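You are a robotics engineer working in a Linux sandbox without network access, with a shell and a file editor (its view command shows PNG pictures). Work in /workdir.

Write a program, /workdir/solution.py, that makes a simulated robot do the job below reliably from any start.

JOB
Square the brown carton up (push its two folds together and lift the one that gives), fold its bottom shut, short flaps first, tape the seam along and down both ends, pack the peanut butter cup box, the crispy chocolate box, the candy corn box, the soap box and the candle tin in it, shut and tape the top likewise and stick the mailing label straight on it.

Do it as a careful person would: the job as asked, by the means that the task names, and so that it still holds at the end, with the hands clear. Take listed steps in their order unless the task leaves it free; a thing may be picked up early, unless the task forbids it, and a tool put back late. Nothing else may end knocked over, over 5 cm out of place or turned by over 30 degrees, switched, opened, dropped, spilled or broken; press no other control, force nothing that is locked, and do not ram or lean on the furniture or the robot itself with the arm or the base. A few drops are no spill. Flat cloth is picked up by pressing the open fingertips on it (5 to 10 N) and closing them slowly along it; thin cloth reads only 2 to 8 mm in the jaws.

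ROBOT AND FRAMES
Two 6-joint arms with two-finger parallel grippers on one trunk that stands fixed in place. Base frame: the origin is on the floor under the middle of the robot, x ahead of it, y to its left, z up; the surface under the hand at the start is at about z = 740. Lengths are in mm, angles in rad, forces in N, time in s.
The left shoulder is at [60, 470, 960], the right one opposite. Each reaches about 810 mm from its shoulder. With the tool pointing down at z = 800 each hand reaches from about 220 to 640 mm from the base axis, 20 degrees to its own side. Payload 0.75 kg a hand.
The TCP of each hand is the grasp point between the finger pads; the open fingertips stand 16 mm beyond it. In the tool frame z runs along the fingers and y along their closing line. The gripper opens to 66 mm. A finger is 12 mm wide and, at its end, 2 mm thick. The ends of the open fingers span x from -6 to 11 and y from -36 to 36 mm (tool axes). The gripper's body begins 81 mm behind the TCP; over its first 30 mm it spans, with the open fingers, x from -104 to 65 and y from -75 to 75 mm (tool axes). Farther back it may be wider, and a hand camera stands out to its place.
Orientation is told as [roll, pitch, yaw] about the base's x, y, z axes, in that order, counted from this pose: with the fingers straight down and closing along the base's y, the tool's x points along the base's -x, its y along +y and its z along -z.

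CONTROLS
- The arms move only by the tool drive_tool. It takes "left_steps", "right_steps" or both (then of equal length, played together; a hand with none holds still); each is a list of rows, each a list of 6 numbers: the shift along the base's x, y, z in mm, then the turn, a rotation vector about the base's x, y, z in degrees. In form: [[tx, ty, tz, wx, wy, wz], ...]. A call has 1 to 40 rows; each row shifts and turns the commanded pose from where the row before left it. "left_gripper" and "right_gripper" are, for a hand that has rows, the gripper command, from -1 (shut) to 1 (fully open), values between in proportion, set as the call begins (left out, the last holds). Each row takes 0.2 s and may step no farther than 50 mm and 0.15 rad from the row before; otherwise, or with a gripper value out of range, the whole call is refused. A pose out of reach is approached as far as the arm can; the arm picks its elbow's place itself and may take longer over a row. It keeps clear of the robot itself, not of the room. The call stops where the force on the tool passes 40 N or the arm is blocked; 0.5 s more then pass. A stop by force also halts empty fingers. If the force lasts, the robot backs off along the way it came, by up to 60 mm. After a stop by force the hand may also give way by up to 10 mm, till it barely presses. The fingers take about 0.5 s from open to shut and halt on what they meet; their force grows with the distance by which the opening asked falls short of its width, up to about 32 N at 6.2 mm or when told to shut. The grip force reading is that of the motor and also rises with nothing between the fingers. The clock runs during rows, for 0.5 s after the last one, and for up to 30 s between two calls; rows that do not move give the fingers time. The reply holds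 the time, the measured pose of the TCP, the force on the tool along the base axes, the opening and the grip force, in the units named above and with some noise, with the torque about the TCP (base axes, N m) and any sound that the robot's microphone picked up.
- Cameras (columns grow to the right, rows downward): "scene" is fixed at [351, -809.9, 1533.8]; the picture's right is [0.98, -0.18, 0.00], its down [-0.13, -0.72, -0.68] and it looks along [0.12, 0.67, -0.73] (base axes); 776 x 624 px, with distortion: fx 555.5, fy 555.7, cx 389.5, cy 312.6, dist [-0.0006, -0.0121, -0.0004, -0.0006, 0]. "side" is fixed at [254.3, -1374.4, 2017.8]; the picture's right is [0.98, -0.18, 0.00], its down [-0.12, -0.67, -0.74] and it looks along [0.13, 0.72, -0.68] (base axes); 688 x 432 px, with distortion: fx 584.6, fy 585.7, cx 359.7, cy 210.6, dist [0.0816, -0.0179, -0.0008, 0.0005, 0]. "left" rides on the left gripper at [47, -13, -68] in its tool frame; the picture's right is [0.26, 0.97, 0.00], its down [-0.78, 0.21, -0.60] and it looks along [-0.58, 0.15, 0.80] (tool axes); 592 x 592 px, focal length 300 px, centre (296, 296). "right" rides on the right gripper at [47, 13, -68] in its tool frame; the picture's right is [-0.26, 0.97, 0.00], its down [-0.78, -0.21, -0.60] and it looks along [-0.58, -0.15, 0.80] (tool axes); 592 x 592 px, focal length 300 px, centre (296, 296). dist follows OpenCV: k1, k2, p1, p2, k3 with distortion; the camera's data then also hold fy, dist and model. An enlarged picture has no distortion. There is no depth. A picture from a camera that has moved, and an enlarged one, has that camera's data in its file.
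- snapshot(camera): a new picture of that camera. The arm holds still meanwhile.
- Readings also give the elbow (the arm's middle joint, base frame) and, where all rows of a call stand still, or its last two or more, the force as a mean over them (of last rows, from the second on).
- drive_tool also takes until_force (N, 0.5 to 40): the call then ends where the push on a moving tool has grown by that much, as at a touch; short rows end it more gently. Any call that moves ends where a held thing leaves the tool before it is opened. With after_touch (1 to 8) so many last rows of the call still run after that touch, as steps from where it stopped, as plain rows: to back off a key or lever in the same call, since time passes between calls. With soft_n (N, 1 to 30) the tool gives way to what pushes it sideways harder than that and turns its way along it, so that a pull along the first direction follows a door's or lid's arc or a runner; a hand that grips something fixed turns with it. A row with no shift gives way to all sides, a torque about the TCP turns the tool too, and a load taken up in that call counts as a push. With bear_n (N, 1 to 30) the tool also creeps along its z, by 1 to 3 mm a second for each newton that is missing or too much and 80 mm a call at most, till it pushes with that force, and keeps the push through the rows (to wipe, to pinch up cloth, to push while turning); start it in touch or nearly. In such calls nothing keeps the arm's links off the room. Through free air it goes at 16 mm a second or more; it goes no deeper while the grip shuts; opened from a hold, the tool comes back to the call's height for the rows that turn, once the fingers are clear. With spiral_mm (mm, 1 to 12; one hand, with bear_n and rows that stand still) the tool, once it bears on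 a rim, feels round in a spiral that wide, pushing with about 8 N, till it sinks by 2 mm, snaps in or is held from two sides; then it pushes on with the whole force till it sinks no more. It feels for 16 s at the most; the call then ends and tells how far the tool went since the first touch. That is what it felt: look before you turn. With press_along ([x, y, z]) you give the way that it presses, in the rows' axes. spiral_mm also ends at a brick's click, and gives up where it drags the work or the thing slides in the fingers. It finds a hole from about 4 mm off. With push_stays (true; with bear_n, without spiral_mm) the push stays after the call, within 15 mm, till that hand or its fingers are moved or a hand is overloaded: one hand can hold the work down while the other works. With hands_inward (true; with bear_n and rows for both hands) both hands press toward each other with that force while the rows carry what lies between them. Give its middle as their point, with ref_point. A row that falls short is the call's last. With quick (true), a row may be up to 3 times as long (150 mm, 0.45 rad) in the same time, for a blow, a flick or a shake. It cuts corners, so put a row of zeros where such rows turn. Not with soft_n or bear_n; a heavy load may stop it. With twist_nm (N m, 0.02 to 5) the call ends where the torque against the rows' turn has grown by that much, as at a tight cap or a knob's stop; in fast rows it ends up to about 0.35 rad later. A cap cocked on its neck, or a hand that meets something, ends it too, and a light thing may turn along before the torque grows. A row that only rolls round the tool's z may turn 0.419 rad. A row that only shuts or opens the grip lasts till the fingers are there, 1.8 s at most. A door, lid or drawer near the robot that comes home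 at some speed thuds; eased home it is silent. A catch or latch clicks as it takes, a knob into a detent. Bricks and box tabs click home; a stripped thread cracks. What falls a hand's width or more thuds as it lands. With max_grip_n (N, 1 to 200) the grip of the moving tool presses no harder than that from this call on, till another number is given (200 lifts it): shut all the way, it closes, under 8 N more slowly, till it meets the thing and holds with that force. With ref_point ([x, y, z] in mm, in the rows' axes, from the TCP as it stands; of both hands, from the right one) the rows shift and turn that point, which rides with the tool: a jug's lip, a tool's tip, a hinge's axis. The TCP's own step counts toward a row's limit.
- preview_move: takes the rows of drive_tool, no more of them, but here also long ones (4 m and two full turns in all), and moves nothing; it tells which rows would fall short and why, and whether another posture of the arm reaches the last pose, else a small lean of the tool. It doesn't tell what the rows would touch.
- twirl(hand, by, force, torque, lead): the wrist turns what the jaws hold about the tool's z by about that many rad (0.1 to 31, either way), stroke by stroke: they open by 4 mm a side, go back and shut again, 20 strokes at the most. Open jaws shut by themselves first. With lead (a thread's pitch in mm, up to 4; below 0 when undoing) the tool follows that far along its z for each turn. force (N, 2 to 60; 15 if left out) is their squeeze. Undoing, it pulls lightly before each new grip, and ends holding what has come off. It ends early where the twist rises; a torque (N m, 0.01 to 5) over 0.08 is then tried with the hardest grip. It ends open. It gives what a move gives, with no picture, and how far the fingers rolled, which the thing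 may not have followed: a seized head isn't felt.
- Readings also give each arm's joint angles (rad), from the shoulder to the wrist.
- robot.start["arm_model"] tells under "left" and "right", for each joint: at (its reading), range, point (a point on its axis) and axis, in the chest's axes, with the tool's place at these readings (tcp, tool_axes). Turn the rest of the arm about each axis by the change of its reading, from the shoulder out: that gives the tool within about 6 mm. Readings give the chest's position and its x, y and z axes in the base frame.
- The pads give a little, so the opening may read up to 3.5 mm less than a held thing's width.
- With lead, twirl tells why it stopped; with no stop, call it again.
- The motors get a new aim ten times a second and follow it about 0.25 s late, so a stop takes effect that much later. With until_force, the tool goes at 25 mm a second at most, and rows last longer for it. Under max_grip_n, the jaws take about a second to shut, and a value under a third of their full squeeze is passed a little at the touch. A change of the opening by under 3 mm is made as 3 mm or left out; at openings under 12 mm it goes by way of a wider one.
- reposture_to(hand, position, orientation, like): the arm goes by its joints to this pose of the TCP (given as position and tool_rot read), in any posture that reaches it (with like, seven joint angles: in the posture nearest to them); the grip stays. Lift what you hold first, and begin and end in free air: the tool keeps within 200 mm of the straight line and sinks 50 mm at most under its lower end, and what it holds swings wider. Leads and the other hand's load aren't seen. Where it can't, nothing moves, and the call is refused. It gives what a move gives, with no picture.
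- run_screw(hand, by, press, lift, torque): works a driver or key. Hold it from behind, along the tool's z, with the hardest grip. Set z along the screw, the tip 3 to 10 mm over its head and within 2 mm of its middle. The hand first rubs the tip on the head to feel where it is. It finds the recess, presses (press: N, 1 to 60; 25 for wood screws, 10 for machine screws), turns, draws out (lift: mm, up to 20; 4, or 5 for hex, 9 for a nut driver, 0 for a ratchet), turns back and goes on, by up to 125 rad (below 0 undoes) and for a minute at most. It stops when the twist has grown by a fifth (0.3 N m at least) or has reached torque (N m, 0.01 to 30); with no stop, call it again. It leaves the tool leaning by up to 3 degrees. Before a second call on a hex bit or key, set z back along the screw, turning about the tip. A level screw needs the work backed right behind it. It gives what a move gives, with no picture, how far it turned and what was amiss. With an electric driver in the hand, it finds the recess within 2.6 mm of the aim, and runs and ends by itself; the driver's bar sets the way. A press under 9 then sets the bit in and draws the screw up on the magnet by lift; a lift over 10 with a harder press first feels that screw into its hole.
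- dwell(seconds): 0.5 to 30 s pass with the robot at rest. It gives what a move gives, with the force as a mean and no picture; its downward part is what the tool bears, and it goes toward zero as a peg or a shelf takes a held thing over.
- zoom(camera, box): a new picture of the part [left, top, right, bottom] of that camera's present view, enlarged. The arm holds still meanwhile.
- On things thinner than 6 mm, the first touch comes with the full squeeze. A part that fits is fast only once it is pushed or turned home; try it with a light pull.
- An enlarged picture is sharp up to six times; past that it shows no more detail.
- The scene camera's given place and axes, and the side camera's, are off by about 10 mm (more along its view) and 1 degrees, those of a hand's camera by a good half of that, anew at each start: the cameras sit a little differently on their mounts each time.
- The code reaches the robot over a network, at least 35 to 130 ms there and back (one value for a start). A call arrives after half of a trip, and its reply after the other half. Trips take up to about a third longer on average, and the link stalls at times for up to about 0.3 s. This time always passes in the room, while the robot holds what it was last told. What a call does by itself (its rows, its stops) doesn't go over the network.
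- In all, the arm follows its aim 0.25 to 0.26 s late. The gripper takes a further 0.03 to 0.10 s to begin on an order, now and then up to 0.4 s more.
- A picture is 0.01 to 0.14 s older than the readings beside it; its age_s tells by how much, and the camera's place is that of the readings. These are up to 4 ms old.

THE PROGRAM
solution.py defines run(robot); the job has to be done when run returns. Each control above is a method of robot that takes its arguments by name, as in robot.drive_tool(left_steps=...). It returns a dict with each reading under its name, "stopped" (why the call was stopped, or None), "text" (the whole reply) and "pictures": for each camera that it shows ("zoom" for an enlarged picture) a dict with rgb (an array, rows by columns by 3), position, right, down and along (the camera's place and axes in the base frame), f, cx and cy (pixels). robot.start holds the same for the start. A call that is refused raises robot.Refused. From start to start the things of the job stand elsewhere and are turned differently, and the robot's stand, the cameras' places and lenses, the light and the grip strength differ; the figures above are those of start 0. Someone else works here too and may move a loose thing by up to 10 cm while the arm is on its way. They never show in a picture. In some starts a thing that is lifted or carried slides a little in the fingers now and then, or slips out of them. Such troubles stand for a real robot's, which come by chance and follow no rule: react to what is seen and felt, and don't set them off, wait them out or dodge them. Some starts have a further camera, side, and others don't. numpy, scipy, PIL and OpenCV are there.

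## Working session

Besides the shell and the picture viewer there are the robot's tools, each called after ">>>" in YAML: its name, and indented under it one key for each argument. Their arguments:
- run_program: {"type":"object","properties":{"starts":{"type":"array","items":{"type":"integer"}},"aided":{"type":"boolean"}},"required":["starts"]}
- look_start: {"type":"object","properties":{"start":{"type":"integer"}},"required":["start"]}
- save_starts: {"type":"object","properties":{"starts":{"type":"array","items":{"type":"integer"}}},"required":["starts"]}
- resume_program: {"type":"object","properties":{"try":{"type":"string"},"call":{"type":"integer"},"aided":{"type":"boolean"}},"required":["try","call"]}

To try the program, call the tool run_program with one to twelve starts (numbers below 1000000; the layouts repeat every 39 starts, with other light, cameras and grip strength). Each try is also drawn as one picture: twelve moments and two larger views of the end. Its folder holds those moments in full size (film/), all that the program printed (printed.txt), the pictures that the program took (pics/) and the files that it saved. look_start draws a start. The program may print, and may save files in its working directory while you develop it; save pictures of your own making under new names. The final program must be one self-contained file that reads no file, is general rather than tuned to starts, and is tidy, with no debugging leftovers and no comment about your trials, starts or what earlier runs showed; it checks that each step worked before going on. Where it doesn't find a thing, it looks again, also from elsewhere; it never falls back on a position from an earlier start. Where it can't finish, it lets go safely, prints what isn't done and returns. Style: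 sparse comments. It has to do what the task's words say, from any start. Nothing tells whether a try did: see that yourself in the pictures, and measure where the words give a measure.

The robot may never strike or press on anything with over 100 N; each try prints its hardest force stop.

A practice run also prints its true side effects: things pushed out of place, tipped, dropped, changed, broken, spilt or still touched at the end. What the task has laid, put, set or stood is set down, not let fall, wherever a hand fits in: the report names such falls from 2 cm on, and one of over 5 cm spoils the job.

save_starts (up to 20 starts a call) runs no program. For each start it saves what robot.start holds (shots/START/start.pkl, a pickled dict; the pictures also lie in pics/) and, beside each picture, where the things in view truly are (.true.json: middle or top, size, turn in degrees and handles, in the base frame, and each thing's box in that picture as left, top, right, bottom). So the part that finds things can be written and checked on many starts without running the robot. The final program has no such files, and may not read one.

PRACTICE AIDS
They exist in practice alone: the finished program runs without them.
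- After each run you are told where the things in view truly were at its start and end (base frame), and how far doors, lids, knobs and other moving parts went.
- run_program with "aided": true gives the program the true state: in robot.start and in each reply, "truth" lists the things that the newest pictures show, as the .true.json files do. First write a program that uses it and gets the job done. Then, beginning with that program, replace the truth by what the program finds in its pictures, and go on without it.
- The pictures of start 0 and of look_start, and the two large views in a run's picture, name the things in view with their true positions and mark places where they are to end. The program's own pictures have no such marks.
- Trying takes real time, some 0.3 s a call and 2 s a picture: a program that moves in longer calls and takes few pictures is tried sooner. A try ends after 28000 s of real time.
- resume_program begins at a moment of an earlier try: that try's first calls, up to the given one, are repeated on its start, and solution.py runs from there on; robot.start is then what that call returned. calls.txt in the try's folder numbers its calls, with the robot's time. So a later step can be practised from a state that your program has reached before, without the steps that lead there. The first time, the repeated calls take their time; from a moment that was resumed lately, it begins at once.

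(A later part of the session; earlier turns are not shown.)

View /workdir/v/a.png

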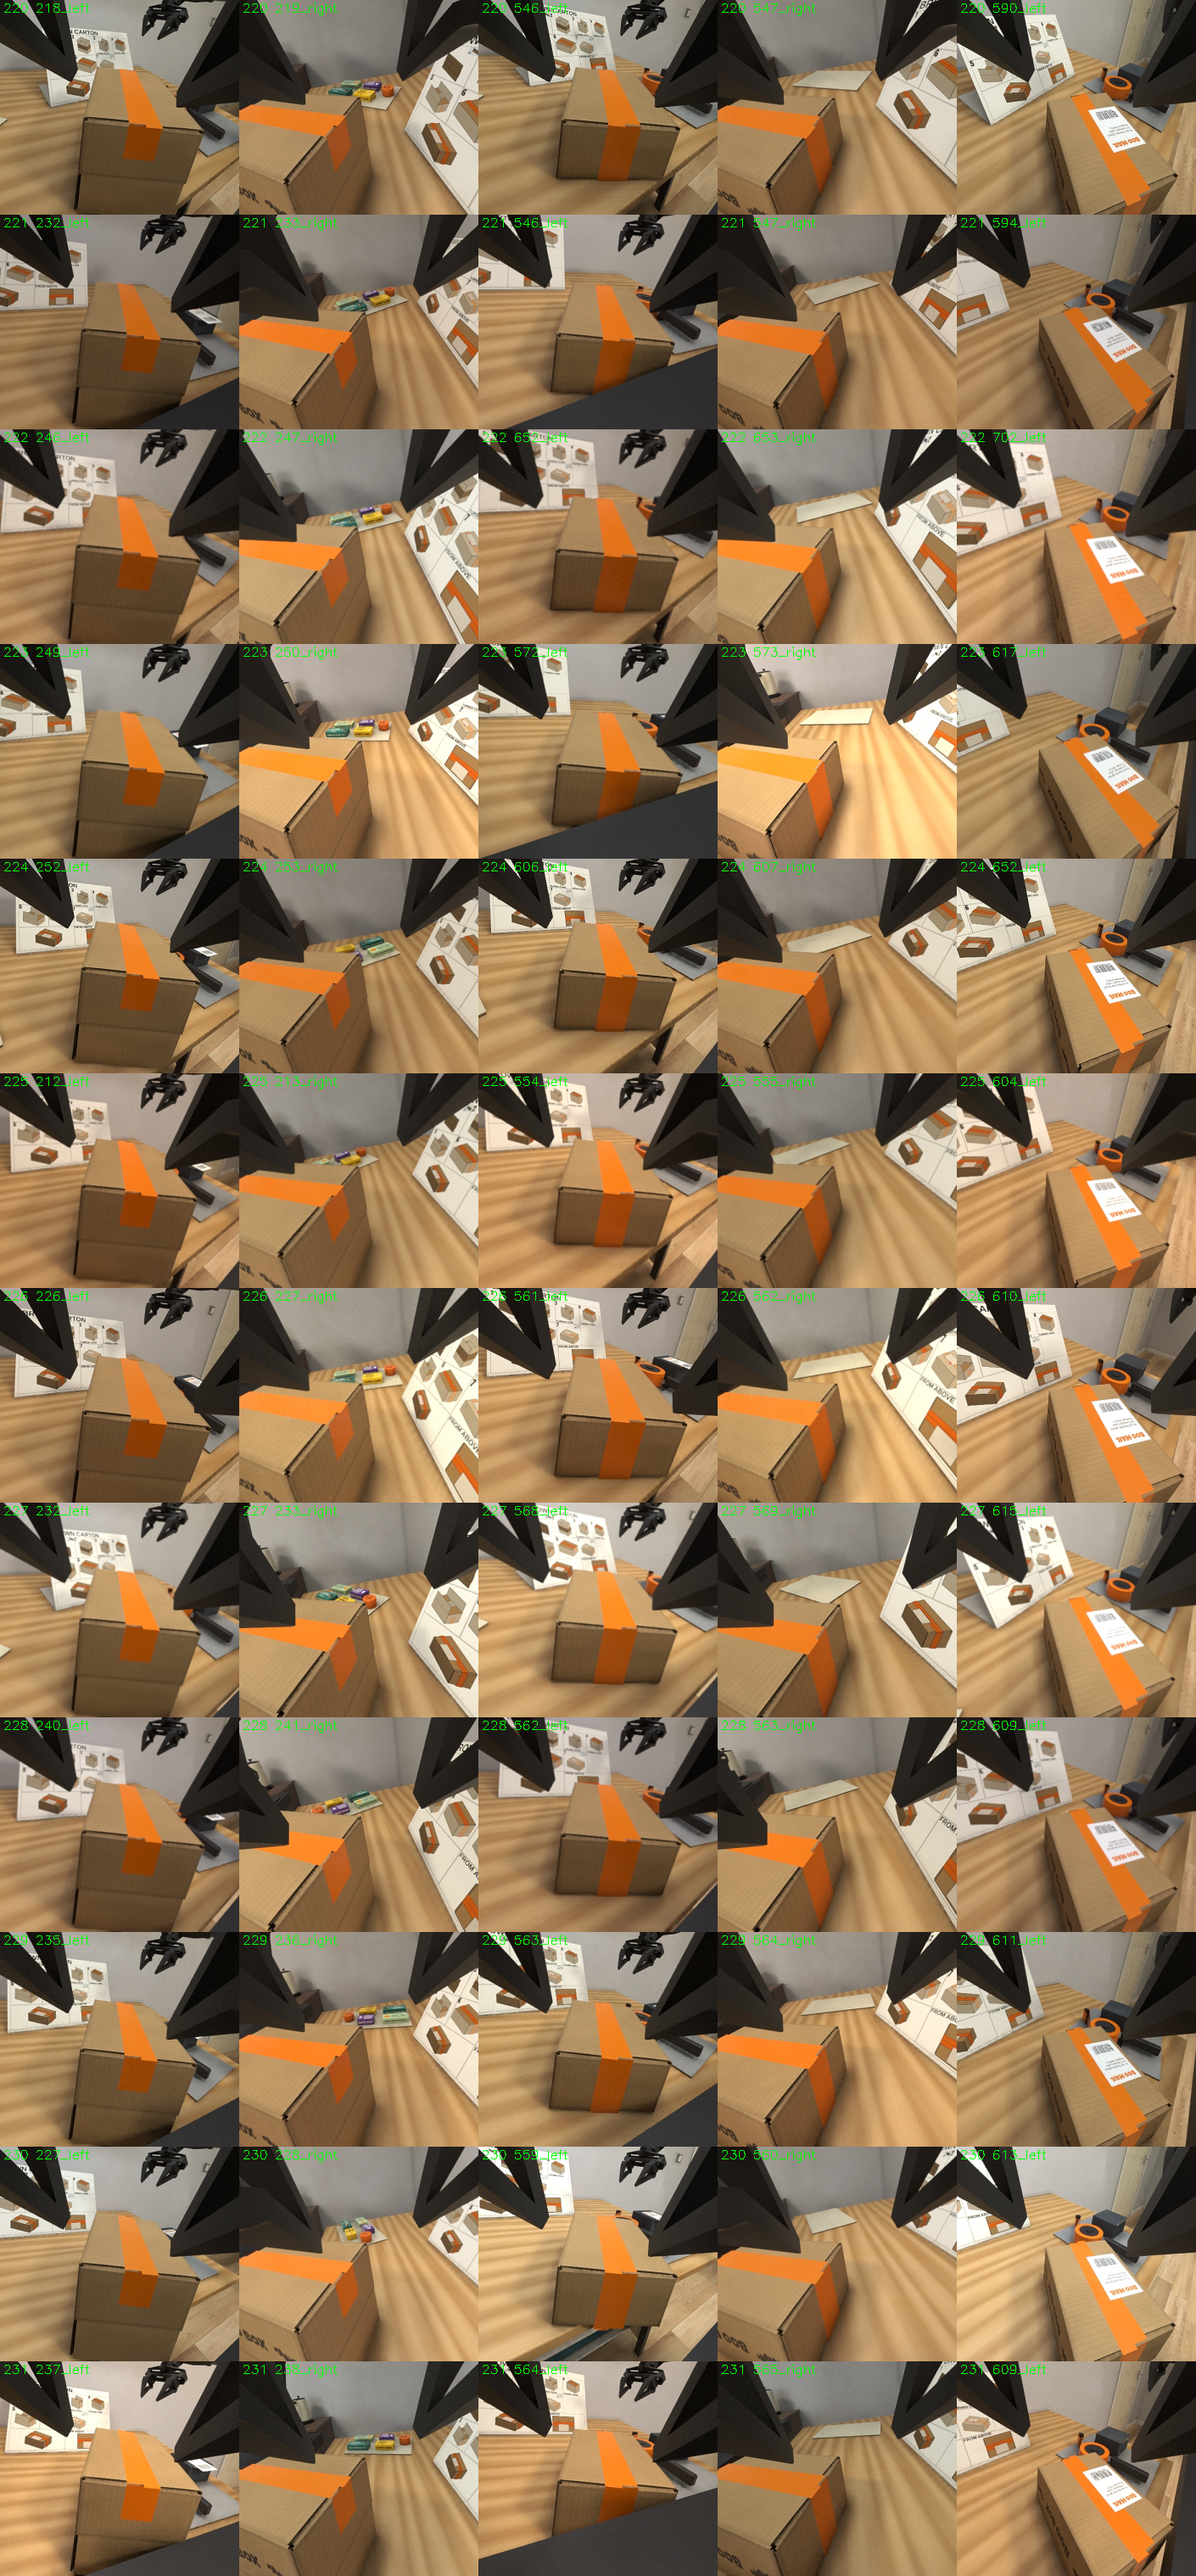

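View /workdir/runs/132_start230/film.png

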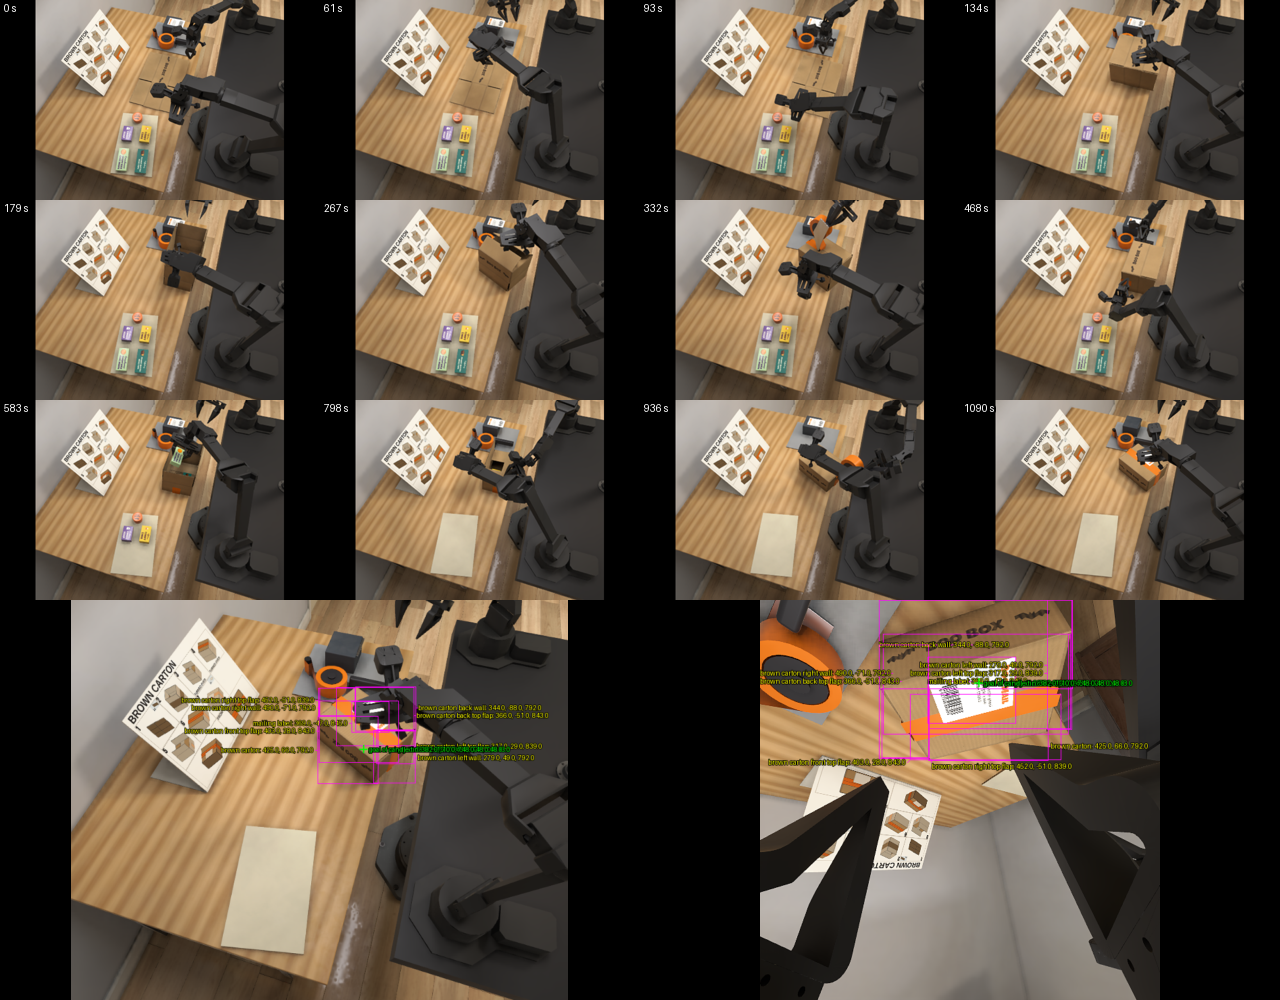

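>>> run_program:
  starts: [232,233,273,274,275,276,316,278]

```text
start 232: the program ran to its end; ended at 1155 s after 627 calls; force stops 3, the hardest at 50 N; side effects: none; picture: runs/133_start232/film.png
truly, at the start (base frame, mm): brown carton middle [389.0, 125.0, 742.0], turned -90.0 degrees; peanut butter cup box middle [607.0, 482.0, 760.0], turned -5.0 degrees; brown carton inside top [344.0, 125.0, 828.0], turned -90.0 degrees; crispy chocolate box middle [600.0, 390.0, 759.0], turned -3.0 degrees; candy corn box middle [473.0, 493.0, 761.0], turned -8.0 degrees; soap box middle [470.0, 400.0, 761.0], turned -5.0 degrees; candle tin middle [380.0, 446.0, 764.0], turned -95.0 degrees; mailing label middle [414.0, -419.0, 821.0], turned -90.0 degrees; brown carton back wall middle [389.0, -45.0, 752.0], turned to 178.0 degrees (shut 90.0, open 0.0); brown carton back bottom flap middle [295.0, -45.0, 752.0], turned to 0.0 degrees (shut 90.0, open 0.0); brown carton right bottom flap middle [299.0, -80.0, 745.0], turned to -0.0 degrees (shut 90.0, open 0.0); brown carton back top flap middle [483.0, -45.0, 752.0], turned to 0.0 degrees (shut 90.0, open 0.0); brown carton front bottom flap middle [295.0, 125.0, 742.0], turned to 0.0 degrees (shut 90.0, open 0.0); brown carton right top flap middle [479.0, -80.0, 745.0], turned to -0.0 degrees (shut 90.0, open 0.0); brown carton left wall middle [389.0, 160.0, 749.0], turned to 2.0 degrees (shut 90.0, open 0.0); brown carton left bottom flap middle [299.0, 160.0, 749.0], turned to 0.0 degrees (shut 90.0, open 0.0)
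truly, at the end (base frame, mm): brown carton middle [428.0, 61.0, 792.0], turned -31.0 degrees; peanut butter cup box middle [337.0, -29.0, 761.0], turned -22.0 degrees; brown carton inside top [383.0, -14.0, 748.0], turned -31.0 degrees; crispy chocolate box middle [377.0, 33.0, 760.0], turned -31.0 degrees; candy corn box middle [369.0, 41.0, 788.0], turned -29.0 degrees; soap box middle [320.0, -12.0, 792.0], turned -32.0 degrees; candle tin middle [377.0, -45.0, 790.0], turned -121.0 degrees; mailing label middle [369.0, -50.0, 845.0], turned 60.0 degrees; brown carton back top flap middle [367.0, -55.0, 843.0], turned to 90.2 degrees (shut 90.0, open 0.0); brown carton left top flap middle [319.0, 26.0, 839.0], turned to 89.9 degrees (shut 90.0, open 0.0); brown carton front top flap middle [406.0, 23.0, 843.0], turned to 90.2 degrees (shut 90.0, open 0.0); brown carton back wall middle [345.0, -92.0, 792.0], turned to 92.2 degrees (shut 90.0, open 0.0); brown carton right top flap middle [453.0, -57.0, 837.0], turned to 93.4 degrees (shut 90.0, open 0.0); brown carton left wall middle [281.0, 46.0, 792.0], turned to 87.8 degrees (shut 90.0, open 0.0); black tape gun middle [408.0, -278.0, 775.0], turned 0.0 degrees; brown carton right wall middle [491.0, -78.0, 792.0], turned to 87.8 degrees (shut 90.0, open 0.0)
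truly, parts that move: brown carton back wall turns from 90 (shut) to 0 (open) degrees: 178 at the start, 45 to 178 on the way, 92.2 at the end; brown carton back bottom flap turns from 90 (shut) to 0 (open) degrees: 0 at the start, 0 to 90.5 on the way, 90 at the end; brown carton right bottom flap turns from 90 (shut) to 0 (open) degrees: -0 at the start, -0.4 to 155.8 on the way, 90 at the end; brown carton back top flap turns from 90 (shut) to 0 (open) degrees: 0 at the start, -0.7 to 90.3 on the way, 90.2 at the end; brown carton front bottom flap turns from 90 (shut) to 0 (open) degrees: 0 at the start, 0 to 90.5 on the way, 90 at the end; brown carton right top flap turns from 90 (shut) to 0 (open) degrees: -0 at the start, -0.7 to 154.1 on the way, 93.4 at the end; brown carton left wall turns from 90 (shut) to 0 (open) degrees: 2 at the start, 2 to 135 on the way, 87.8 at the end; brown carton left bottom flap turns from 90 (shut) to 0 (open) degrees: 0 at the start, -0.2 to 156.1 on the way, 89.7 at the end
Trying to pack the peanut butter cup box: stopped in row 16 (left hand): the held thing left the tool; the commanded pose is now the measured one
Trying to pack the peanut butter cup box: stopped in row 1 (left hand): the force on the tool passed its limit at 50 N (the readings are from after the stop); the commanded pose is now the measured one
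Trying to pack the peanut butter cup box: stopped in row 3 (left hand): the force on the tool passed its limit at 43 N (the readings are from after the stop); the commanded pose is now the measured one
Trying to pack the peanut butter cup box: stopped in row 3 (left hand): the force on the tool passed its limit at 42 N (the readings are from after the stop); the commanded pose is now the measured one
The label is 0.3 degrees off straight.
The job is done.

start 233: the program ran to its end; ended at 1113 s after 585 calls; force stops 0; side effects: none; picture: runs/133_start233/film.png
truly, at the start (base frame, mm): brown carton middle [391.0, 34.0, 742.0], turned -75.0 degrees; peanut butter cup box middle [645.0, 377.0, 760.0], turned -16.0 degrees; brown carton inside top [348.0, 22.0, 829.0], turned -75.0 degrees; crispy chocolate box middle [619.0, 288.0, 759.0], turned -14.0 degrees; candy corn box middle [515.0, 414.0, 761.0], turned -19.0 degrees; soap box middle [494.0, 323.0, 761.0], turned -16.0 degrees; candle tin middle [415.0, 385.0, 764.0], turned -106.0 degrees; mailing label middle [471.0, -473.0, 821.0], turned -84.0 degrees; brown carton back bottom flap middle [346.0, -155.0, 752.0], turned to 0.0 degrees (shut 90.0, open 0.0); brown carton back wall middle [436.0, -130.0, 752.0], turned to 178.0 degrees (shut 90.0, open 0.0); brown carton front bottom flap middle [301.0, 9.0, 742.0], turned to 0.0 degrees (shut 90.0, open 0.0); brown carton left bottom flap middle [295.0, 44.0, 749.0], turned to 0.0 degrees (shut 90.0, open 0.0); brown carton left wall middle [382.0, 68.0, 749.0], turned to 2.0 degrees (shut 90.0, open 0.0); brown carton back top flap middle [527.0, -105.0, 752.0], turned to 0.0 degrees (shut 90.0, open 0.0); brown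 carton front top flap middle [481.0, 59.0, 742.0], turned to 0.0 degrees (shut 90.0, open 0.0); brown carton left top flap middle [468.0, 92.0, 749.0], turned to 0.0 degrees (shut 90.0, open 0.0)
truly, at the end (base frame, mm): brown carton middle [435.0, 60.0, 792.0], turned -30.0 degrees; peanut butter cup box middle [353.0, -40.0, 760.0], turned -27.0 degrees; brown carton inside top [392.0, -15.0, 748.0], turned -30.0 degrees; crispy chocolate box middle [382.0, 29.0, 760.0], turned -30.0 degrees; candy corn box middle [375.0, 37.0, 788.0], turned -28.0 degrees; soap box middle [325.0, -15.0, 791.0], turned -30.0 degrees; candle tin middle [384.0, -47.0, 791.0], turned -123.0 degrees; mailing label middle [378.0, -54.0, 845.0], turned 60.0 degrees; brown carton back top flap middle [376.0, -56.0, 843.0], turned to 90.2 degrees (shut 90.0, open 0.0); brown carton left top flap middle [327.0, 24.0, 839.0], turned to 89.9 degrees (shut 90.0, open 0.0); brown carton front top flap middle [414.0, 22.0, 843.0], turned to 90.2 degrees (shut 90.0, open 0.0); brown carton back wall middle [354.0, -94.0, 792.0], turned to 92.2 degrees (shut 90.0, open 0.0); brown carton right top flap middle [462.0, -58.0, 836.0], turned to 94.6 degrees (shut 90.0, open 0.0); brown carton left wall middle [289.0, 44.0, 792.0], turned to 87.8 degrees (shut 90.0, open 0.0); brown carton right wall middle [500.0, -78.0, 792.0], turned to 87.8 degrees (shut 90.0, open 0.0); brown carton left bottom flap middle [327.0, 24.0, 745.0], turned to 89.7 degrees (shut 90.0, open 0.0)
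truly, parts that move: brown carton back bottom flap turns from 90 (shut) to 0 (open) degrees: 0 at the start, 0 to 90.4 on the way, 90 at the end; brown carton back wall turns from 90 (shut) to 0 (open) degrees: 178 at the start, 45 to 178 on the way, 92.2 at the end; brown carton front bottom flap turns from 90 (shut) to 0 (open) degrees: 0 at the start, 0 to 90.4 on the way, 90 at the end; brown carton left bottom flap turns from 90 (shut) to 0 (open) degrees: 0 at the start, -1 to 154.2 on the way, 89.7 at the end; brown carton left wall turns from 90 (shut) to 0 (open) degrees: 2 at the start, 2 to 135 on the way, 87.8 at the end; brown carton back top flap turns from 90 (shut) to 0 (open) degrees: 0 at the start, -1 to 90.3 on the way, 90.2 at the end; brown carton front top flap turns from 90 (shut) to 0 (open) degrees: 0 at the start, 0 to 90.3 on the way, 90.2 at the end; brown carton left top flap turns from 90 (shut) to 0 (open) degrees: 0 at the start, -0.2 to 102.8 on the way, 89.9 at the end
The label is 0.0 degrees off straight.
The job is done.

start 273: the program ran to its end; ended at 1140 s after 604 calls; force stops 0; side effects: none; picture: runs/133_start273/film.png
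truly, at the start (base frame, mm): brown carton middle [468.0, 21.0, 742.0], turned -106.0 degrees; peanut butter cup box middle [618.0, 353.0, 760.0], turned -10.0 degrees; brown carton inside top [425.0, 34.0, 828.0], turned -106.0 degrees; crispy chocolate box middle [603.0, 262.0, 759.0], turned -8.0 degrees; candy corn box middle [485.0, 376.0, 761.0], turned -13.0 degrees; soap box middle [474.0, 284.0, 761.0], turned -10.0 degrees; candle tin middle [389.0, 337.0, 764.0], turned -100.0 degrees; mailing label middle [465.0, -544.0, 821.0], turned -96.0 degrees; brown carton back bottom flap middle [330.0, -115.0, 752.0], turned to 0.0 degrees (shut 90.0, open 0.0); brown carton front bottom flap middle [378.0, 48.0, 742.0], turned to 0.0 degrees (shut 90.0, open 0.0); brown carton left bottom flap middle [391.0, 80.0, 749.0], turned to 0.0 degrees (shut 90.0, open 0.0); brown carton right bottom flap middle [324.0, -150.0, 745.0], turned to -0.0 degrees (shut 90.0, open 0.0); treat board middle [517.0, 325.0, 743.0], turned -100.0 degrees; brown carton back wall middle [420.0, -142.0, 752.0], turned to 178.0 degrees (shut 90.0, open 0.0); brown carton left wall middle [477.0, 55.0, 749.0], turned to 2.0 degrees (shut 90.0, open 0.0); brown carton right wall middle [410.0, -176.0, 745.0], turned to 2.0 degrees (shut 90.0, open 0.0)
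truly, at the end (base frame, mm): brown carton middle [438.0, 56.0, 792.0], turned -31.0 degrees; peanut butter cup box middle [350.0, -40.0, 761.0], turned -30.0 degrees; brown carton inside top [393.0, -18.0, 748.0], turned -31.0 degrees; crispy chocolate box middle [379.0, 31.0, 760.0], turned -30.0 degrees; candy corn box middle [379.0, 35.0, 788.0], turned -29.0 degrees; soap box middle [325.0, -13.0, 792.0], turned -30.0 degrees; candle tin middle [385.0, -51.0, 791.0], turned -109.0 degrees; mailing label middle [380.0, -55.0, 845.0], turned 59.0 degrees; brown carton back top flap middle [376.0, -59.0, 843.0], turned to 90.2 degrees (shut 90.0, open 0.0); brown carton left top flap middle [329.0, 22.0, 839.0], turned to 89.9 degrees (shut 90.0, open 0.0); brown carton front top flap middle [416.0, 19.0, 843.0], turned to 90.2 degrees (shut 90.0, open 0.0); brown carton back wall middle [354.0, -96.0, 792.0], turned to 92.2 degrees (shut 90.0, open 0.0); brown carton right top flap middle [463.0, -61.0, 836.0], turned to 93.9 degrees (shut 90.0, open 0.0); brown carton left wall middle [291.0, 43.0, 792.0], turned to 87.8 degrees (shut 90.0, open 0.0); brown carton right wall middle [501.0, -82.0, 792.0], turned to 87.8 degrees (shut 90.0, open 0.0); brown carton left bottom flap middle [329.0, 22.0, 745.0], turned to 89.7 degrees (shut 90.0, open 0.0)
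truly, parts that move: brown carton back bottom flap turns from 90 (shut) to 0 (open) degrees: 0 at the start, 0 to 90.5 on the way, 90 at the end; brown carton front bottom flap turns from 90 (shut) to 0 (open) degrees: 0 at the start, 0 to 90.5 on the way, 90 at the end; brown carton left bottom flap turns from 90 (shut) to 0 (open) degrees: 0 at the start, -0.2 to 155 on the way, 89.7 at the end; brown carton right bottom flap turns from 90 (shut) to 0 (open) degrees: -0 at the start, -0.4 to 156.3 on the way, 91.1 at the end; brown carton back wall turns from 90 (shut) to 0 (open) degrees: 178 at the start, 45 to 178 on the way, 92.2 at the end; brown carton left wall turns from 90 (shut) to 0 (open) degrees: 2 at the start, 2 to 135 on the way, 87.8 at the end; brown carton right wall turns from 90 (shut) to 0 (open) degrees: 2 at the start, 2 to 135 on the way, 87.8 at the end; brown carton right top flap turns from 90 (shut) to 0 (open) degrees: -0 at the start, -0.3 to 154.6 on the way, 93.9 at the end
Trying to tape the bottom: stopped in row 12 (right hand): the held thing left the tool; the commanded pose is now the measured one
The label is 0.1 degrees off straight.
The job is done.

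start 274: the program ran to its end; ended at 1116 s after 595 calls; force stops 0; side effects: none; picture: runs/133_start274/film.png
truly, at the start (base frame, mm): brown carton middle [394.0, 102.0, 742.0], turned -74.0 degrees; peanut butter cup box middle [414.0, 394.0, 760.0], turned -176.0 degrees; brown carton inside top [351.0, 90.0, 828.0], turned -74.0 degrees; crispy chocolate box middle [406.0, 487.0, 759.0], turned -174.0 degrees; candy corn box middle [548.0, 404.0, 761.0], turned -179.0 degrees; soap box middle [536.0, 497.0, 761.0], turned -176.0 degrees; candle tin middle [632.0, 466.0, 764.0], turned 94.0 degrees; mailing label middle [442.0, -427.0, 821.0], turned -91.0 degrees; brown carton front bottom flap middle [304.0, 76.0, 742.0], turned to 0.0 degrees (shut 90.0, open 0.0); brown carton left bottom flap middle [298.0, 110.0, 749.0], turned to 0.0 degrees (shut 90.0, open 0.0); brown carton back bottom flap middle [352.0, -87.0, 752.0], turned to 0.0 degrees (shut 90.0, open 0.0); brown carton left wall middle [384.0, 136.0, 749.0], turned to 2.0 degrees (shut 90.0, open 0.0); brown carton right bottom flap middle [366.0, -120.0, 745.0], turned to -0.0 degrees (shut 90.0, open 0.0); brown carton back wall middle [442.0, -61.0, 752.0], turned to 178.0 degrees (shut 90.0, open 0.0); brown carton right wall middle [452.0, -95.0, 745.0], turned to 2.0 degrees (shut 90.0, open 0.0); brown carton front top flap middle [484.0, 129.0, 742.0], turned to 0.0 degrees (shut 90.0, open 0.0)
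truly, at the end (base frame, mm): brown carton middle [434.0, 61.0, 792.0], turned -30.0 degrees; peanut butter cup box middle [348.0, -35.0, 761.0], turned 152.0 degrees; brown carton inside top [390.0, -14.0, 748.0], turned -30.0 degrees; crispy chocolate box middle [377.0, 38.0, 760.0], turned 151.0 degrees; candy corn box middle [381.0, 39.0, 788.0], turned 151.0 degrees; soap box middle [322.0, -11.0, 792.0], turned 151.0 degrees; candle tin middle [383.0, -42.0, 791.0], turned 67.0 degrees; mailing label middle [381.0, -54.0, 845.0], turned 61.0 degrees; brown carton left top flap middle [326.0, 25.0, 839.0], turned to 89.9 degrees (shut 90.0, open 0.0); brown carton back top flap middle [374.0, -55.0, 843.0], turned to 90.2 degrees (shut 90.0, open 0.0); brown carton front top flap middle [412.0, 24.0, 843.0], turned to 90.1 degrees (shut 90.0, open 0.0); brown carton back wall middle [352.0, -92.0, 792.0], turned to 92.2 degrees (shut 90.0, open 0.0); brown carton right top flap middle [461.0, -56.0, 838.0], turned to 91.1 degrees (shut 90.0, open 0.0); brown carton left wall middle [288.0, 46.0, 792.0], turned to 87.8 degrees (shut 90.0, open 0.0); black tape gun middle [440.0, -289.0, 775.0], turned -1.0 degrees; brown carton right wall middle [499.0, -76.0, 792.0], turned to 87.8 degrees (shut 90.0, open 0.0)
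truly, parts that move: brown carton front bottom flap turns from 90 (shut) to 0 (open) degrees: 0 at the start, 0 to 90.5 on the way, 90 at the end; brown carton left bottom flap turns from 90 (shut) to 0 (open) degrees: 0 at the start, -0.4 to 153.7 on the way, 89.7 at the end; brown carton back bottom flap turns from 90 (shut) to 0 (open) degrees: 0 at the start, 0 to 90.5 on the way, 90 at the end; brown carton left wall turns from 90 (shut) to 0 (open) degrees: 2 at the start, 2 to 135 on the way, 87.8 at the end; brown carton right bottom flap turns from 90 (shut) to 0 (open) degrees: -0 at the start, -0 to 155.7 on the way, 90.3 at the end; brown carton back wall turns from 90 (shut) to 0 (open) degrees: 178 at the start, 45 to 178 on the way, 92.2 at the end; brown carton right wall turns from 90 (shut) to 0 (open) degrees: 2 at the start, 2 to 135 on the way, 87.8 at the end; brown carton front top flap turns from 90 (shut) to 0 (open) degrees: 0 at the start, 0 to 90.3 on the way, 90.1 at the end
Trying to pack the crispy chocolate box: stopped in row 5 (left hand): the held thing left the tool; the commanded pose is now the measured one
The label is 0.3 degrees off straight.
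The job is done.

start 275: the program ran to its end; ended at 1121 s after 602 calls; force stops 0; side effects: none; picture: runs/133_start275/film.png
truly, at the start (base frame, mm): brown carton middle [442.0, 1.0, 742.0], turned -102.0 degrees; peanut butter cup box middle [337.0, 436.0, 760.0], turned 96.0 degrees; brown carton inside top [399.0, 10.0, 828.0], turned -102.0 degrees; crispy chocolate box middle [430.0, 445.0, 759.0], turned 98.0 degrees; candy corn box middle [350.0, 302.0, 761.0], turned 93.0 degrees; soap box middle [442.0, 316.0, 761.0], turned 96.0 degrees; candle tin middle [413.0, 219.0, 764.0], turned 6.0 degrees; mailing label middle [490.0, -537.0, 821.0], turned -79.0 degrees; treat board middle [391.0, 346.0, 743.0], turned 6.0 degrees; brown carton left bottom flap middle [362.0, 54.0, 749.0], turned to 0.0 degrees (shut 90.0, open 0.0); brown carton front bottom flap middle [351.0, 21.0, 742.0], turned to 0.0 degrees (shut 90.0, open 0.0); brown carton left wall middle [450.0, 35.0, 749.0], turned to 2.0 degrees (shut 90.0, open 0.0); brown carton back bottom flap middle [314.0, -145.0, 752.0], turned to 0.0 degrees (shut 90.0, open 0.0); brown carton back wall middle [406.0, -165.0, 752.0], turned to 178.0 degrees (shut 90.0, open 0.0); brown carton left top flap middle [538.0, 16.0, 749.0], turned to 0.0 degrees (shut 90.0, open 0.0); brown carton front top flap middle [534.0, -19.0, 742.0], turned to 0.0 degrees (shut 90.0, open 0.0)
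truly, at the end (base frame, mm): brown carton middle [438.0, 55.0, 792.0], turned -31.0 degrees; peanut butter cup box middle [348.0, -34.0, 761.0], turned 150.0 degrees; brown carton inside top [394.0, -19.0, 748.0], turned -31.0 degrees; crispy chocolate box middle [378.0, 36.0, 760.0], turned 149.0 degrees; candy corn box middle [380.0, 34.0, 788.0], turned 149.0 degrees; soap box middle [317.0, -14.0, 790.0], turned 151.0 degrees; candle tin middle [379.0, -48.0, 793.0], turned -13.0 degrees; mailing label middle [380.0, -53.0, 845.0], turned 58.0 degrees; brown carton back top flap middle [377.0, -60.0, 843.0], turned to 90.2 degrees (shut 90.0, open 0.0); brown carton left top flap middle [330.0, 21.0, 839.0], turned to 89.9 degrees (shut 90.0, open 0.0); brown carton front top flap middle [416.0, 18.0, 843.0], turned to 90.2 degrees (shut 90.0, open 0.0); brown carton back wall middle [355.0, -97.0, 792.0], turned to 92.2 degrees (shut 90.0, open 0.0); brown carton right top flap middle [463.0, -63.0, 836.0], turned to 93.7 degrees (shut 90.0, open 0.0); brown carton left wall middle [292.0, 41.0, 792.0], turned to 87.8 degrees (shut 90.0, open 0.0); brown carton right wall middle [501.0, -84.0, 792.0], turned to 87.8 degrees (shut 90.0, open 0.0); brown carton left bottom flap middle [330.0, 21.0, 745.0], turned to 89.7 degrees (shut 90.0, open 0.0)
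truly, parts that move: brown carton left bottom flap turns from 90 (shut) to 0 (open) degrees: 0 at the start, -0.4 to 154.6 on the way, 89.7 at the end; brown carton front bottom flap turns from 90 (shut) to 0 (open) degrees: 0 at the start, 0 to 90.5 on the way, 90 at the end; brown carton left wall turns from 90 (shut) to 0 (open) degrees: 2 at the start, 2 to 135 on the way, 87.8 at the end; brown carton back bottom flap turns from 90 (shut) to 0 (open) degrees: 0 at the start, 0 to 90.6 on the way, 90 at the end; brown carton back wall turns from 90 (shut) to 0 (open) degrees: 178 at the start, 45 to 178 on the way, 92.2 at the end; brown carton left top flap turns from 90 (shut) to 0 (open) degrees: 0 at the start, -0.3 to 101.1 on the way, 89.9 at the end; brown carton front top flap turns from 90 (shut) to 0 (open) degrees: 0 at the start, -0.4 to 90.3 on the way, 90.2 at the end; brown carton back top flap turns from 90 (shut) to 0 (open) degrees: 0 at the start, -0.8 to 90.3 on the way, 90.2 at the end
The label is 1.2 degrees off straight.
The job is done.

start 276: the program ran to its end; ended at 1120 s after 600 calls; force stops 0; side effects: none; picture: runs/133_start276/film.png
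truly, at the start (base frame, mm): brown carton middle [460.0, 84.0, 742.0], turned -97.0 degrees; peanut butter cup box middle [536.0, 356.0, 760.0], turned -151.0 degrees; brown carton inside top [416.0, 89.0, 829.0], turned -97.0 degrees; crispy chocolate box middle [490.0, 437.0, 759.0], turned -149.0 degrees; candy corn box middle [654.0, 422.0, 761.0], turned -154.0 degrees; soap box middle [604.0, 500.0, 761.0], turned -151.0 degrees; candle tin middle [704.0, 513.0, 764.0], turned 119.0 degrees; mailing label middle [482.0, -419.0, 821.0], turned -88.0 degrees; brown carton back bottom flap middle [347.0, -74.0, 752.0], turned to 0.0 degrees (shut 90.0, open 0.0); brown carton back wall middle [440.0, -85.0, 752.0], turned to 178.0 degrees (shut 90.0, open 0.0); brown carton front bottom flap middle [367.0, 95.0, 742.0], turned to 0.0 degrees (shut 90.0, open 0.0); brown carton left bottom flap middle [375.0, 129.0, 749.0], turned to 0.0 degrees (shut 90.0, open 0.0); brown carton left wall middle [464.0, 119.0, 749.0], turned to 2.0 degrees (shut 90.0, open 0.0); brown carton back top flap middle [534.0, -95.0, 752.0], turned to 0.0 degrees (shut 90.0, open 0.0); brown carton front top flap middle [553.0, 73.0, 742.0], turned to 0.0 degrees (shut 90.0, open 0.0); brown carton left top flap middle [553.0, 109.0, 749.0], turned to 0.0 degrees (shut 90.0, open 0.0)
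truly, at the end (base frame, mm): brown carton middle [436.0, 52.0, 792.0], turned -31.0 degrees; peanut butter cup box middle [350.0, -41.0, 761.0], turned 151.0 degrees; brown carton inside top [391.0, -22.0, 748.0], turned -31.0 degrees; crispy chocolate box middle [375.0, 32.0, 760.0], turned -31.0 degrees; candy corn box middle [376.0, 31.0, 788.0], turned 150.0 degrees; soap box middle [320.0, -24.0, 792.0], turned 148.0 degrees; candle tin middle [379.0, -55.0, 791.0], turned 87.0 degrees; mailing label middle [375.0, -58.0, 845.0], turned 59.0 degrees; brown carton left top flap middle [328.0, 19.0, 839.0], turned to 89.9 degrees (shut 90.0, open 0.0); brown carton back top flap middle [374.0, -62.0, 843.0], turned to 90.2 degrees (shut 90.0, open 0.0); brown carton front top flap middle [414.0, 15.0, 843.0], turned to 90.1 degrees (shut 90.0, open 0.0); brown carton back wall middle [351.0, -99.0, 792.0], turned to 92.2 degrees (shut 90.0, open 0.0); brown carton right top flap middle [460.0, -66.0, 836.0], turned to 94.3 degrees (shut 90.0, open 0.0); brown carton left wall middle [290.0, 40.0, 792.0], turned to 87.8 degrees (shut 90.0, open 0.0); brown carton right wall middle [498.0, -87.0, 792.0], turned to 87.8 degrees (shut 90.0, open 0.0); brown carton left bottom flap middle [328.0, 19.0, 745.0], turned to 89.7 degrees (shut 90.0, open 0.0)
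truly, parts that move: brown carton back bottom flap turns from 90 (shut) to 0 (open) degrees: 0 at the start, 0 to 90.5 on the way, 90 at the end; brown carton back wall turns from 90 (shut) to 0 (open) degrees: 178 at the start, 45 to 178 on the way, 92.2 at the end; brown carton front bottom flap turns from 90 (shut) to 0 (open) degrees: 0 at the start, 0 to 90.5 on the way, 90 at the end; brown carton left bottom flap turns from 90 (shut) to 0 (open) degrees: 0 at the start, -0.6 to 156 on the way, 89.7 at the end; brown carton left wall turns from 90 (shut) to 0 (open) degrees: 2 at the start, 2 to 135 on the way, 87.8 at the end; brown carton back top flap turns from 90 (shut) to 0 (open) degrees: 0 at the start, -0.8 to 90.3 on the way, 90.2 at the end; brown carton front top flap turns from 90 (shut) to 0 (open) degrees: 0 at the start, 0 to 90.3 on the way, 90.1 at the end; brown carton left top flap turns from 90 (shut) to 0 (open) degrees: 0 at the start, -0.4 to 102.9 on the way, 89.9 at the end
The label is 0.1 degrees off straight.
The job is done.

start 316: the program ran to its end; ended at 1198 s after 634 calls; force stops 2, the hardest at 48 N; side effects: none; picture: runs/133_start316/film.png
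truly, at the start (base frame, mm): brown carton middle [389.0, 125.0, 742.0], turned -90.0 degrees; peanut butter cup box middle [398.0, 327.0, 760.0], turned 178.0 degrees; brown carton inside top [344.0, 125.0, 828.0], turned -90.0 degrees; crispy chocolate box middle [400.0, 420.0, 759.0], turned -180.0 degrees; candy corn box middle [533.0, 323.0, 761.0], turned 175.0 degrees; soap box middle [530.0, 416.0, 761.0], turned 178.0 degrees; candle tin middle [622.0, 376.0, 764.0], turned 88.0 degrees; mailing label middle [414.0, -419.0, 821.0], turned -90.0 degrees; brown carton back wall middle [389.0, -45.0, 752.0], turned to 178.0 degrees (shut 90.0, open 0.0); brown carton back bottom flap middle [295.0, -45.0, 752.0], turned to 0.0 degrees (shut 90.0, open 0.0); brown carton back top flap middle [483.0, -45.0, 752.0], turned to 0.0 degrees (shut 90.0, open 0.0); brown carton front bottom flap middle [295.0, 125.0, 742.0], turned to 0.0 degrees (shut 90.0, open 0.0); brown carton left wall middle [389.0, 160.0, 749.0], turned to 2.0 degrees (shut 90.0, open 0.0); brown carton left bottom flap middle [299.0, 160.0, 749.0], turned to 0.0 degrees (shut 90.0, open 0.0); brown carton front top flap middle [483.0, 125.0, 742.0], turned to 0.0 degrees (shut 90.0, open 0.0); brown carton left top flap middle [479.0, 160.0, 749.0], turned to 0.0 degrees (shut 90.0, open 0.0)
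truly, at the end (base frame, mm): brown carton middle [429.0, 57.0, 792.0], turned -31.0 degrees; peanut butter cup box middle [348.0, -43.0, 760.0], turned 151.0 degrees; brown carton inside top [385.0, -17.0, 748.0], turned -31.0 degrees; crispy chocolate box middle [370.0, 32.0, 760.0], turned 149.0 degrees; candy corn box middle [371.0, 38.0, 788.0], turned 152.0 degrees; soap box middle [317.0, -14.0, 791.0], turned 149.0 degrees; candle tin middle [376.0, -49.0, 791.0], turned 68.0 degrees; mailing label middle [370.0, -56.0, 845.0], turned 60.0 degrees; brown carton back top flap middle [368.0, -58.0, 843.0], turned to 90.2 degrees (shut 90.0, open 0.0); brown carton left top flap middle [321.0, 23.0, 839.0], turned to 89.9 degrees (shut 90.0, open 0.0); brown carton front top flap middle [407.0, 20.0, 843.0], turned to 90.2 degrees (shut 90.0, open 0.0); brown carton back wall middle [346.0, -95.0, 792.0], turned to 92.2 degrees (shut 90.0, open 0.0); brown carton right top flap middle [454.0, -61.0, 835.0], turned to 95.0 degrees (shut 90.0, open 0.0); brown carton left wall middle [283.0, 44.0, 792.0], turned to 87.8 degrees (shut 90.0, open 0.0); black tape gun middle [410.0, -279.0, 775.0], turned -1.0 degrees; brown carton right wall middle [492.0, -81.0, 792.0], turned to 87.8 degrees (shut 90.0, open 0.0)
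truly, parts that move: brown carton back wall turns from 90 (shut) to 0 (open) degrees: 178 at the start, 45 to 178 on the way, 92.2 at the end; brown carton back bottom flap turns from 90 (shut) to 0 (open) degrees: 0 at the start, 0 to 90.5 on the way, 90 at the end; brown carton back top flap turns from 90 (shut) to 0 (open) degrees: 0 at the start, -1.7 to 90.4 on the way, 90.2 at the end; brown carton front bottom flap turns from 90 (shut) to 0 (open) degrees: 0 at the start, 0 to 90.5 on the way, 90 at the end; brown carton left wall turns from 90 (shut) to 0 (open) degrees: 2 at the start, 2 to 135 on the way, 87.8 at the end; brown carton left bottom flap turns from 90 (shut) to 0 (open) degrees: 0 at the start, -1 to 155.7 on the way, 89.7 at the end; brown carton front top flap turns from 90 (shut) to 0 (open) degrees: 0 at the start, -0.2 to 90.3 on the way, 90.2 at the end; brown carton left top flap turns from 90 (shut) to 0 (open) degrees: 0 at the start, -0.6 to 103.3 on the way, 89.9 at the end
Trying to square the carton up: stopped in row 5 (left hand): the force on the tool passed its limit at 48 N (the readings are from after the stop); the commanded pose is now the measured one
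Trying to square the carton up: stopped in row 5 (left hand): the force on the tool passed its limit at 46 N (the readings are from after the stop); the commanded pose is now the measured one
The label is 0.0 degrees off straight.
The job is done.

start 278: the program ran to its end; ended at 1099 s after 552 calls; force stops 0; side effects: none; picture: runs/133_start278/film.png
truly, at the start (base frame, mm): brown carton middle [373.0, 165.0, 742.0], turned -75.0 degrees; peanut butter cup box middle [529.0, 491.0, 760.0], turned -11.0 degrees; brown carton inside top [330.0, 154.0, 828.0], turned -75.0 degrees; crispy chocolate box middle [511.0, 400.0, 759.0], turned -9.0 degrees; candy corn box middle [396.0, 517.0, 761.0], turned -14.0 degrees; soap box middle [383.0, 425.0, 761.0], turned -11.0 degrees; candle tin middle [299.0, 481.0, 764.0], turned -101.0 degrees; mailing label middle [414.0, -385.0, 821.0], turned -93.0 degrees; brown carton back bottom flap middle [326.0, -23.0, 752.0], turned to 0.0 degrees (shut 90.0, open 0.0); brown carton right bottom flap middle [339.0, -56.0, 745.0], turned to -0.0 degrees (shut 90.0, open 0.0); brown carton front bottom flap middle [282.0, 141.0, 742.0], turned to 0.0 degrees (shut 90.0, open 0.0); brown carton back wall middle [416.0, 1.0, 752.0], turned to 178.0 degrees (shut 90.0, open 0.0); brown carton left bottom flap middle [277.0, 176.0, 749.0], turned to 0.0 degrees (shut 90.0, open 0.0); brown carton left wall middle [364.0, 199.0, 749.0], turned to 2.0 degrees (shut 90.0, open 0.0); brown carton back top flap middle [507.0, 25.0, 752.0], turned to 0.0 degrees (shut 90.0, open 0.0); brown carton front top flap middle [463.0, 189.0, 742.0], turned to 0.0 degrees (shut 90.0, open 0.0)
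truly, at the end (base frame, mm): brown carton middle [421.0, 65.0, 792.0], turned -30.0 degrees; peanut butter cup box middle [334.0, -24.0, 761.0], turned -29.0 degrees; brown carton inside top [378.0, -10.0, 748.0], turned -30.0 degrees; crispy chocolate box middle [370.0, 42.0, 760.0], turned -31.0 degrees; candy corn box middle [362.0, 44.0, 788.0], turned -30.0 degrees; soap box middle [303.0, -4.0, 790.0], turned -29.0 degrees; candle tin middle [366.0, -38.0, 793.0], turned -133.0 degrees; mailing label middle [368.0, -52.0, 845.0], turned 61.0 degrees; brown carton left top flap middle [313.0, 29.0, 839.0], turned to 89.9 degrees (shut 90.0, open 0.0); brown carton back top flap middle [361.0, -51.0, 843.0], turned to 90.2 degrees (shut 90.0, open 0.0); brown carton front top flap middle [399.0, 28.0, 843.0], turned to 90.2 degrees (shut 90.0, open 0.0); brown carton back wall middle [340.0, -88.0, 792.0], turned to 92.2 degrees (shut 90.0, open 0.0); brown carton right top flap middle [448.0, -53.0, 836.0], turned to 94.6 degrees (shut 90.0, open 0.0); brown carton left wall middle [275.0, 49.0, 792.0], turned to 87.8 degrees (shut 90.0, open 0.0); black tape gun middle [419.0, -246.0, 775.0], turned -3.0 degrees; brown carton right wall middle [486.0, -73.0, 792.0], turned to 87.8 degrees (shut 90.0, open 0.0)
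truly, parts that move: brown carton back bottom flap turns from 90 (shut) to 0 (open) degrees: 0 at the start, 0 to 90.5 on the way, 90 at the end; brown carton right bottom flap turns from 90 (shut) to 0 (open) degrees: -0 at the start, -0.8 to 156.1 on the way, 90.5 at the end; brown carton front bottom flap turns from 90 (shut) to 0 (open) degrees: 0 at the start, 0 to 90.4 on the way, 90 at the end; brown carton back wall turns from 90 (shut) to 0 (open) degrees: 178 at the start, 45 to 178 on the way, 92.2 at the end; brown carton left bottom flap turns from 90 (shut) to 0 (open) degrees: 0 at the start, -0.8 to 151.7 on the way, 89.7 at the end; brown carton left wall turns from 90 (shut) to 0 (open) degrees: 2 at the start, 2 to 135 on the way, 87.8 at the end; brown carton back top flap turns from 90 (shut) to 0 (open) degrees: 0 at the start, -1.2 to 90.3 on the way, 90.2 at the end; brown carton front top flap turns from 90 (shut) to 0 (open) degrees: 0 at the start, -0.6 to 90.3 on the way, 90.2 at the end
The label is 0.3 degrees off straight.
The job is done.
```

```bash
cd /workdir; head -3 runs/133_start316/calls.txt | cut -c1-300; grep -n -i "stop" runs/133_start316/calls.txt | cut -c1-200; grep -n -i "stop" runs/133_start232/calls.txt | cut -c1-200; ls runs/133_start316 runs/133_start316/film; grep -n -A14 "^def backing" src/d_paths.py; grep -n -B3 -A12 "^def raising" src/d_paths.py; sed -n 76,92p src/d_paths.py
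```

```text
1 1.1 s reposture_to
2 3.0 s reposture_to
3 3.8 s drive_tool
runs/133_start316:
calls.txt
film
film.png
pics
printed.txt
solution.py

runs/133_start316/film:
00_0s.png
01_61s.png
02_102s.png
03_144s.png
04_207s.png
05_294s.png
06_375s.png
07_517s.png
08_710s.png
09_877s.png
10_1037s.png
11_1198s.png
90:def backing(flat, angle, gap=0, above=0, force=1):
91-    """The shut left fingers at the fold that stays on the table, while the walls stand at that angle."""
92-    push = -np.interp(angle, *SQUEEZE) * Y + np.interp(angle, [14, 28], [1, 0]) * vec(0, 2.5, -4)
93-    p = 0, HALF_FLAT + 3 * sin(angle) + gap, np.interp(angle, [20, 31, 60, 90], [742, 745, 749, 752]) + above
94-    return flat.tip(p, rot(X, -np.interp(angle, [40, 85], [30, 46])) @ DOWN, force * push, vec(4, -2, 16))
95-
96-
97-def raising(flat, angle, gap=0, above=0, force=1):
98-    """One right fingertip in the hinge of the fold that gives, the other one over the upper wall."""
99-    def make(angle, roll):
100-        p = -4, -36 - 170 * cos(angle) - gap, 741.5 + 170 * sin(angle) + above
101-        down = np.interp(angle, [10, 26, 45, 80, 90, 135], [0, 1.5, 3.5, 5, 10, 9])
102-        R = rot(X, np.interp(angle, [80, 137], [9, roll])) @ rot(Y, -np.interp(angle, [10, 62], [0, 28])) @ DOWN
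103-        return flat.tip(p, R, force * (np.interp(angle, *SQUEEZE) * Y - down * Z), vec(8, -33, 16))
104-    return make(angle, easiest(lambda roll: strain('right', make(137, roll)), range(9, 34, 4)) if angle > 80 else 9)
94-    return flat.tip(p, rot(X, -np.interp(angle, [40, 85], [30, 46])) @ DOWN, force * push, vec(4, -2, 16))
95-
96-
97:def raising(flat, angle, gap=0, above=0, force=1):
98-    """One right fingertip in the hinge of the fold that gives, the other one over the upper wall."""
99-    def make(angle, roll):
100-        p = -4, -36 - 170 * cos(angle) - gap, 741.5 + 170 * sin(angle) + above
101-        down = np.interp(angle, [10, 26, 45, 80, 90, 135], [0, 1.5, 3.5, 5, 10, 9])
102-        R = rot(X, np.interp(angle, [80, 137], [9, roll])) @ rot(Y, -np.interp(angle, [10, 62], [0, 28])) @ DOWN
103-        return flat.tip(p, R, force * (np.interp(angle, *SQUEEZE) * Y - down * Z), vec(8, -33, 16))
104-    return make(angle, easiest(lambda roll: strain('right', make(137, roll)), range(9, 34, 4)) if angle > 80 else 9)
105-
106-
107-PINCHES = [(26, 25, 0), (21, 25, 0), (16, 25, 0), (11, 25, 0), (7, 25, 0), (7, 12, 4), (7, 0, 8)]
108-
109-
    """Poses that show the whole table from differing postures; they are others at each attempt."""
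    change = attempt * vec(0, 15, 12, 3, -4, 0) * (-1) ** (index + attempt)
    x, y, z, about_x, about_y, about_z = STATIONS[index] + change
    s = SIDE[hand]
    return Pose(vec(x, s * y, z), rot(Z, s * about_z) @ from_rotvec(np.radians([s * about_x, about_y, 0])) @ DOWN)


SQUEEZE, NUDGE = ([10, 20, 40, 60, 90, 115], [16, 11, 8, 7, 4.5, 1]), 5


def on_flat(hand, flat, above=0, force=0):
    return flat.tip((0, 110 * SIDE[hand], 752 + above), leaning(90 * SIDE[hand], 33), -force * Z)


def backing(flat, angle, gap=0, above=0, force=1):
    """The shut left fingers at the fold that stays on the table, while the walls stand at that angle."""
    push = -np.interp(angle, *SQUEEZE) * Y + np.interp(angle, [14, 28], [1, 0]) * vec(0, 2.5, -4)
```

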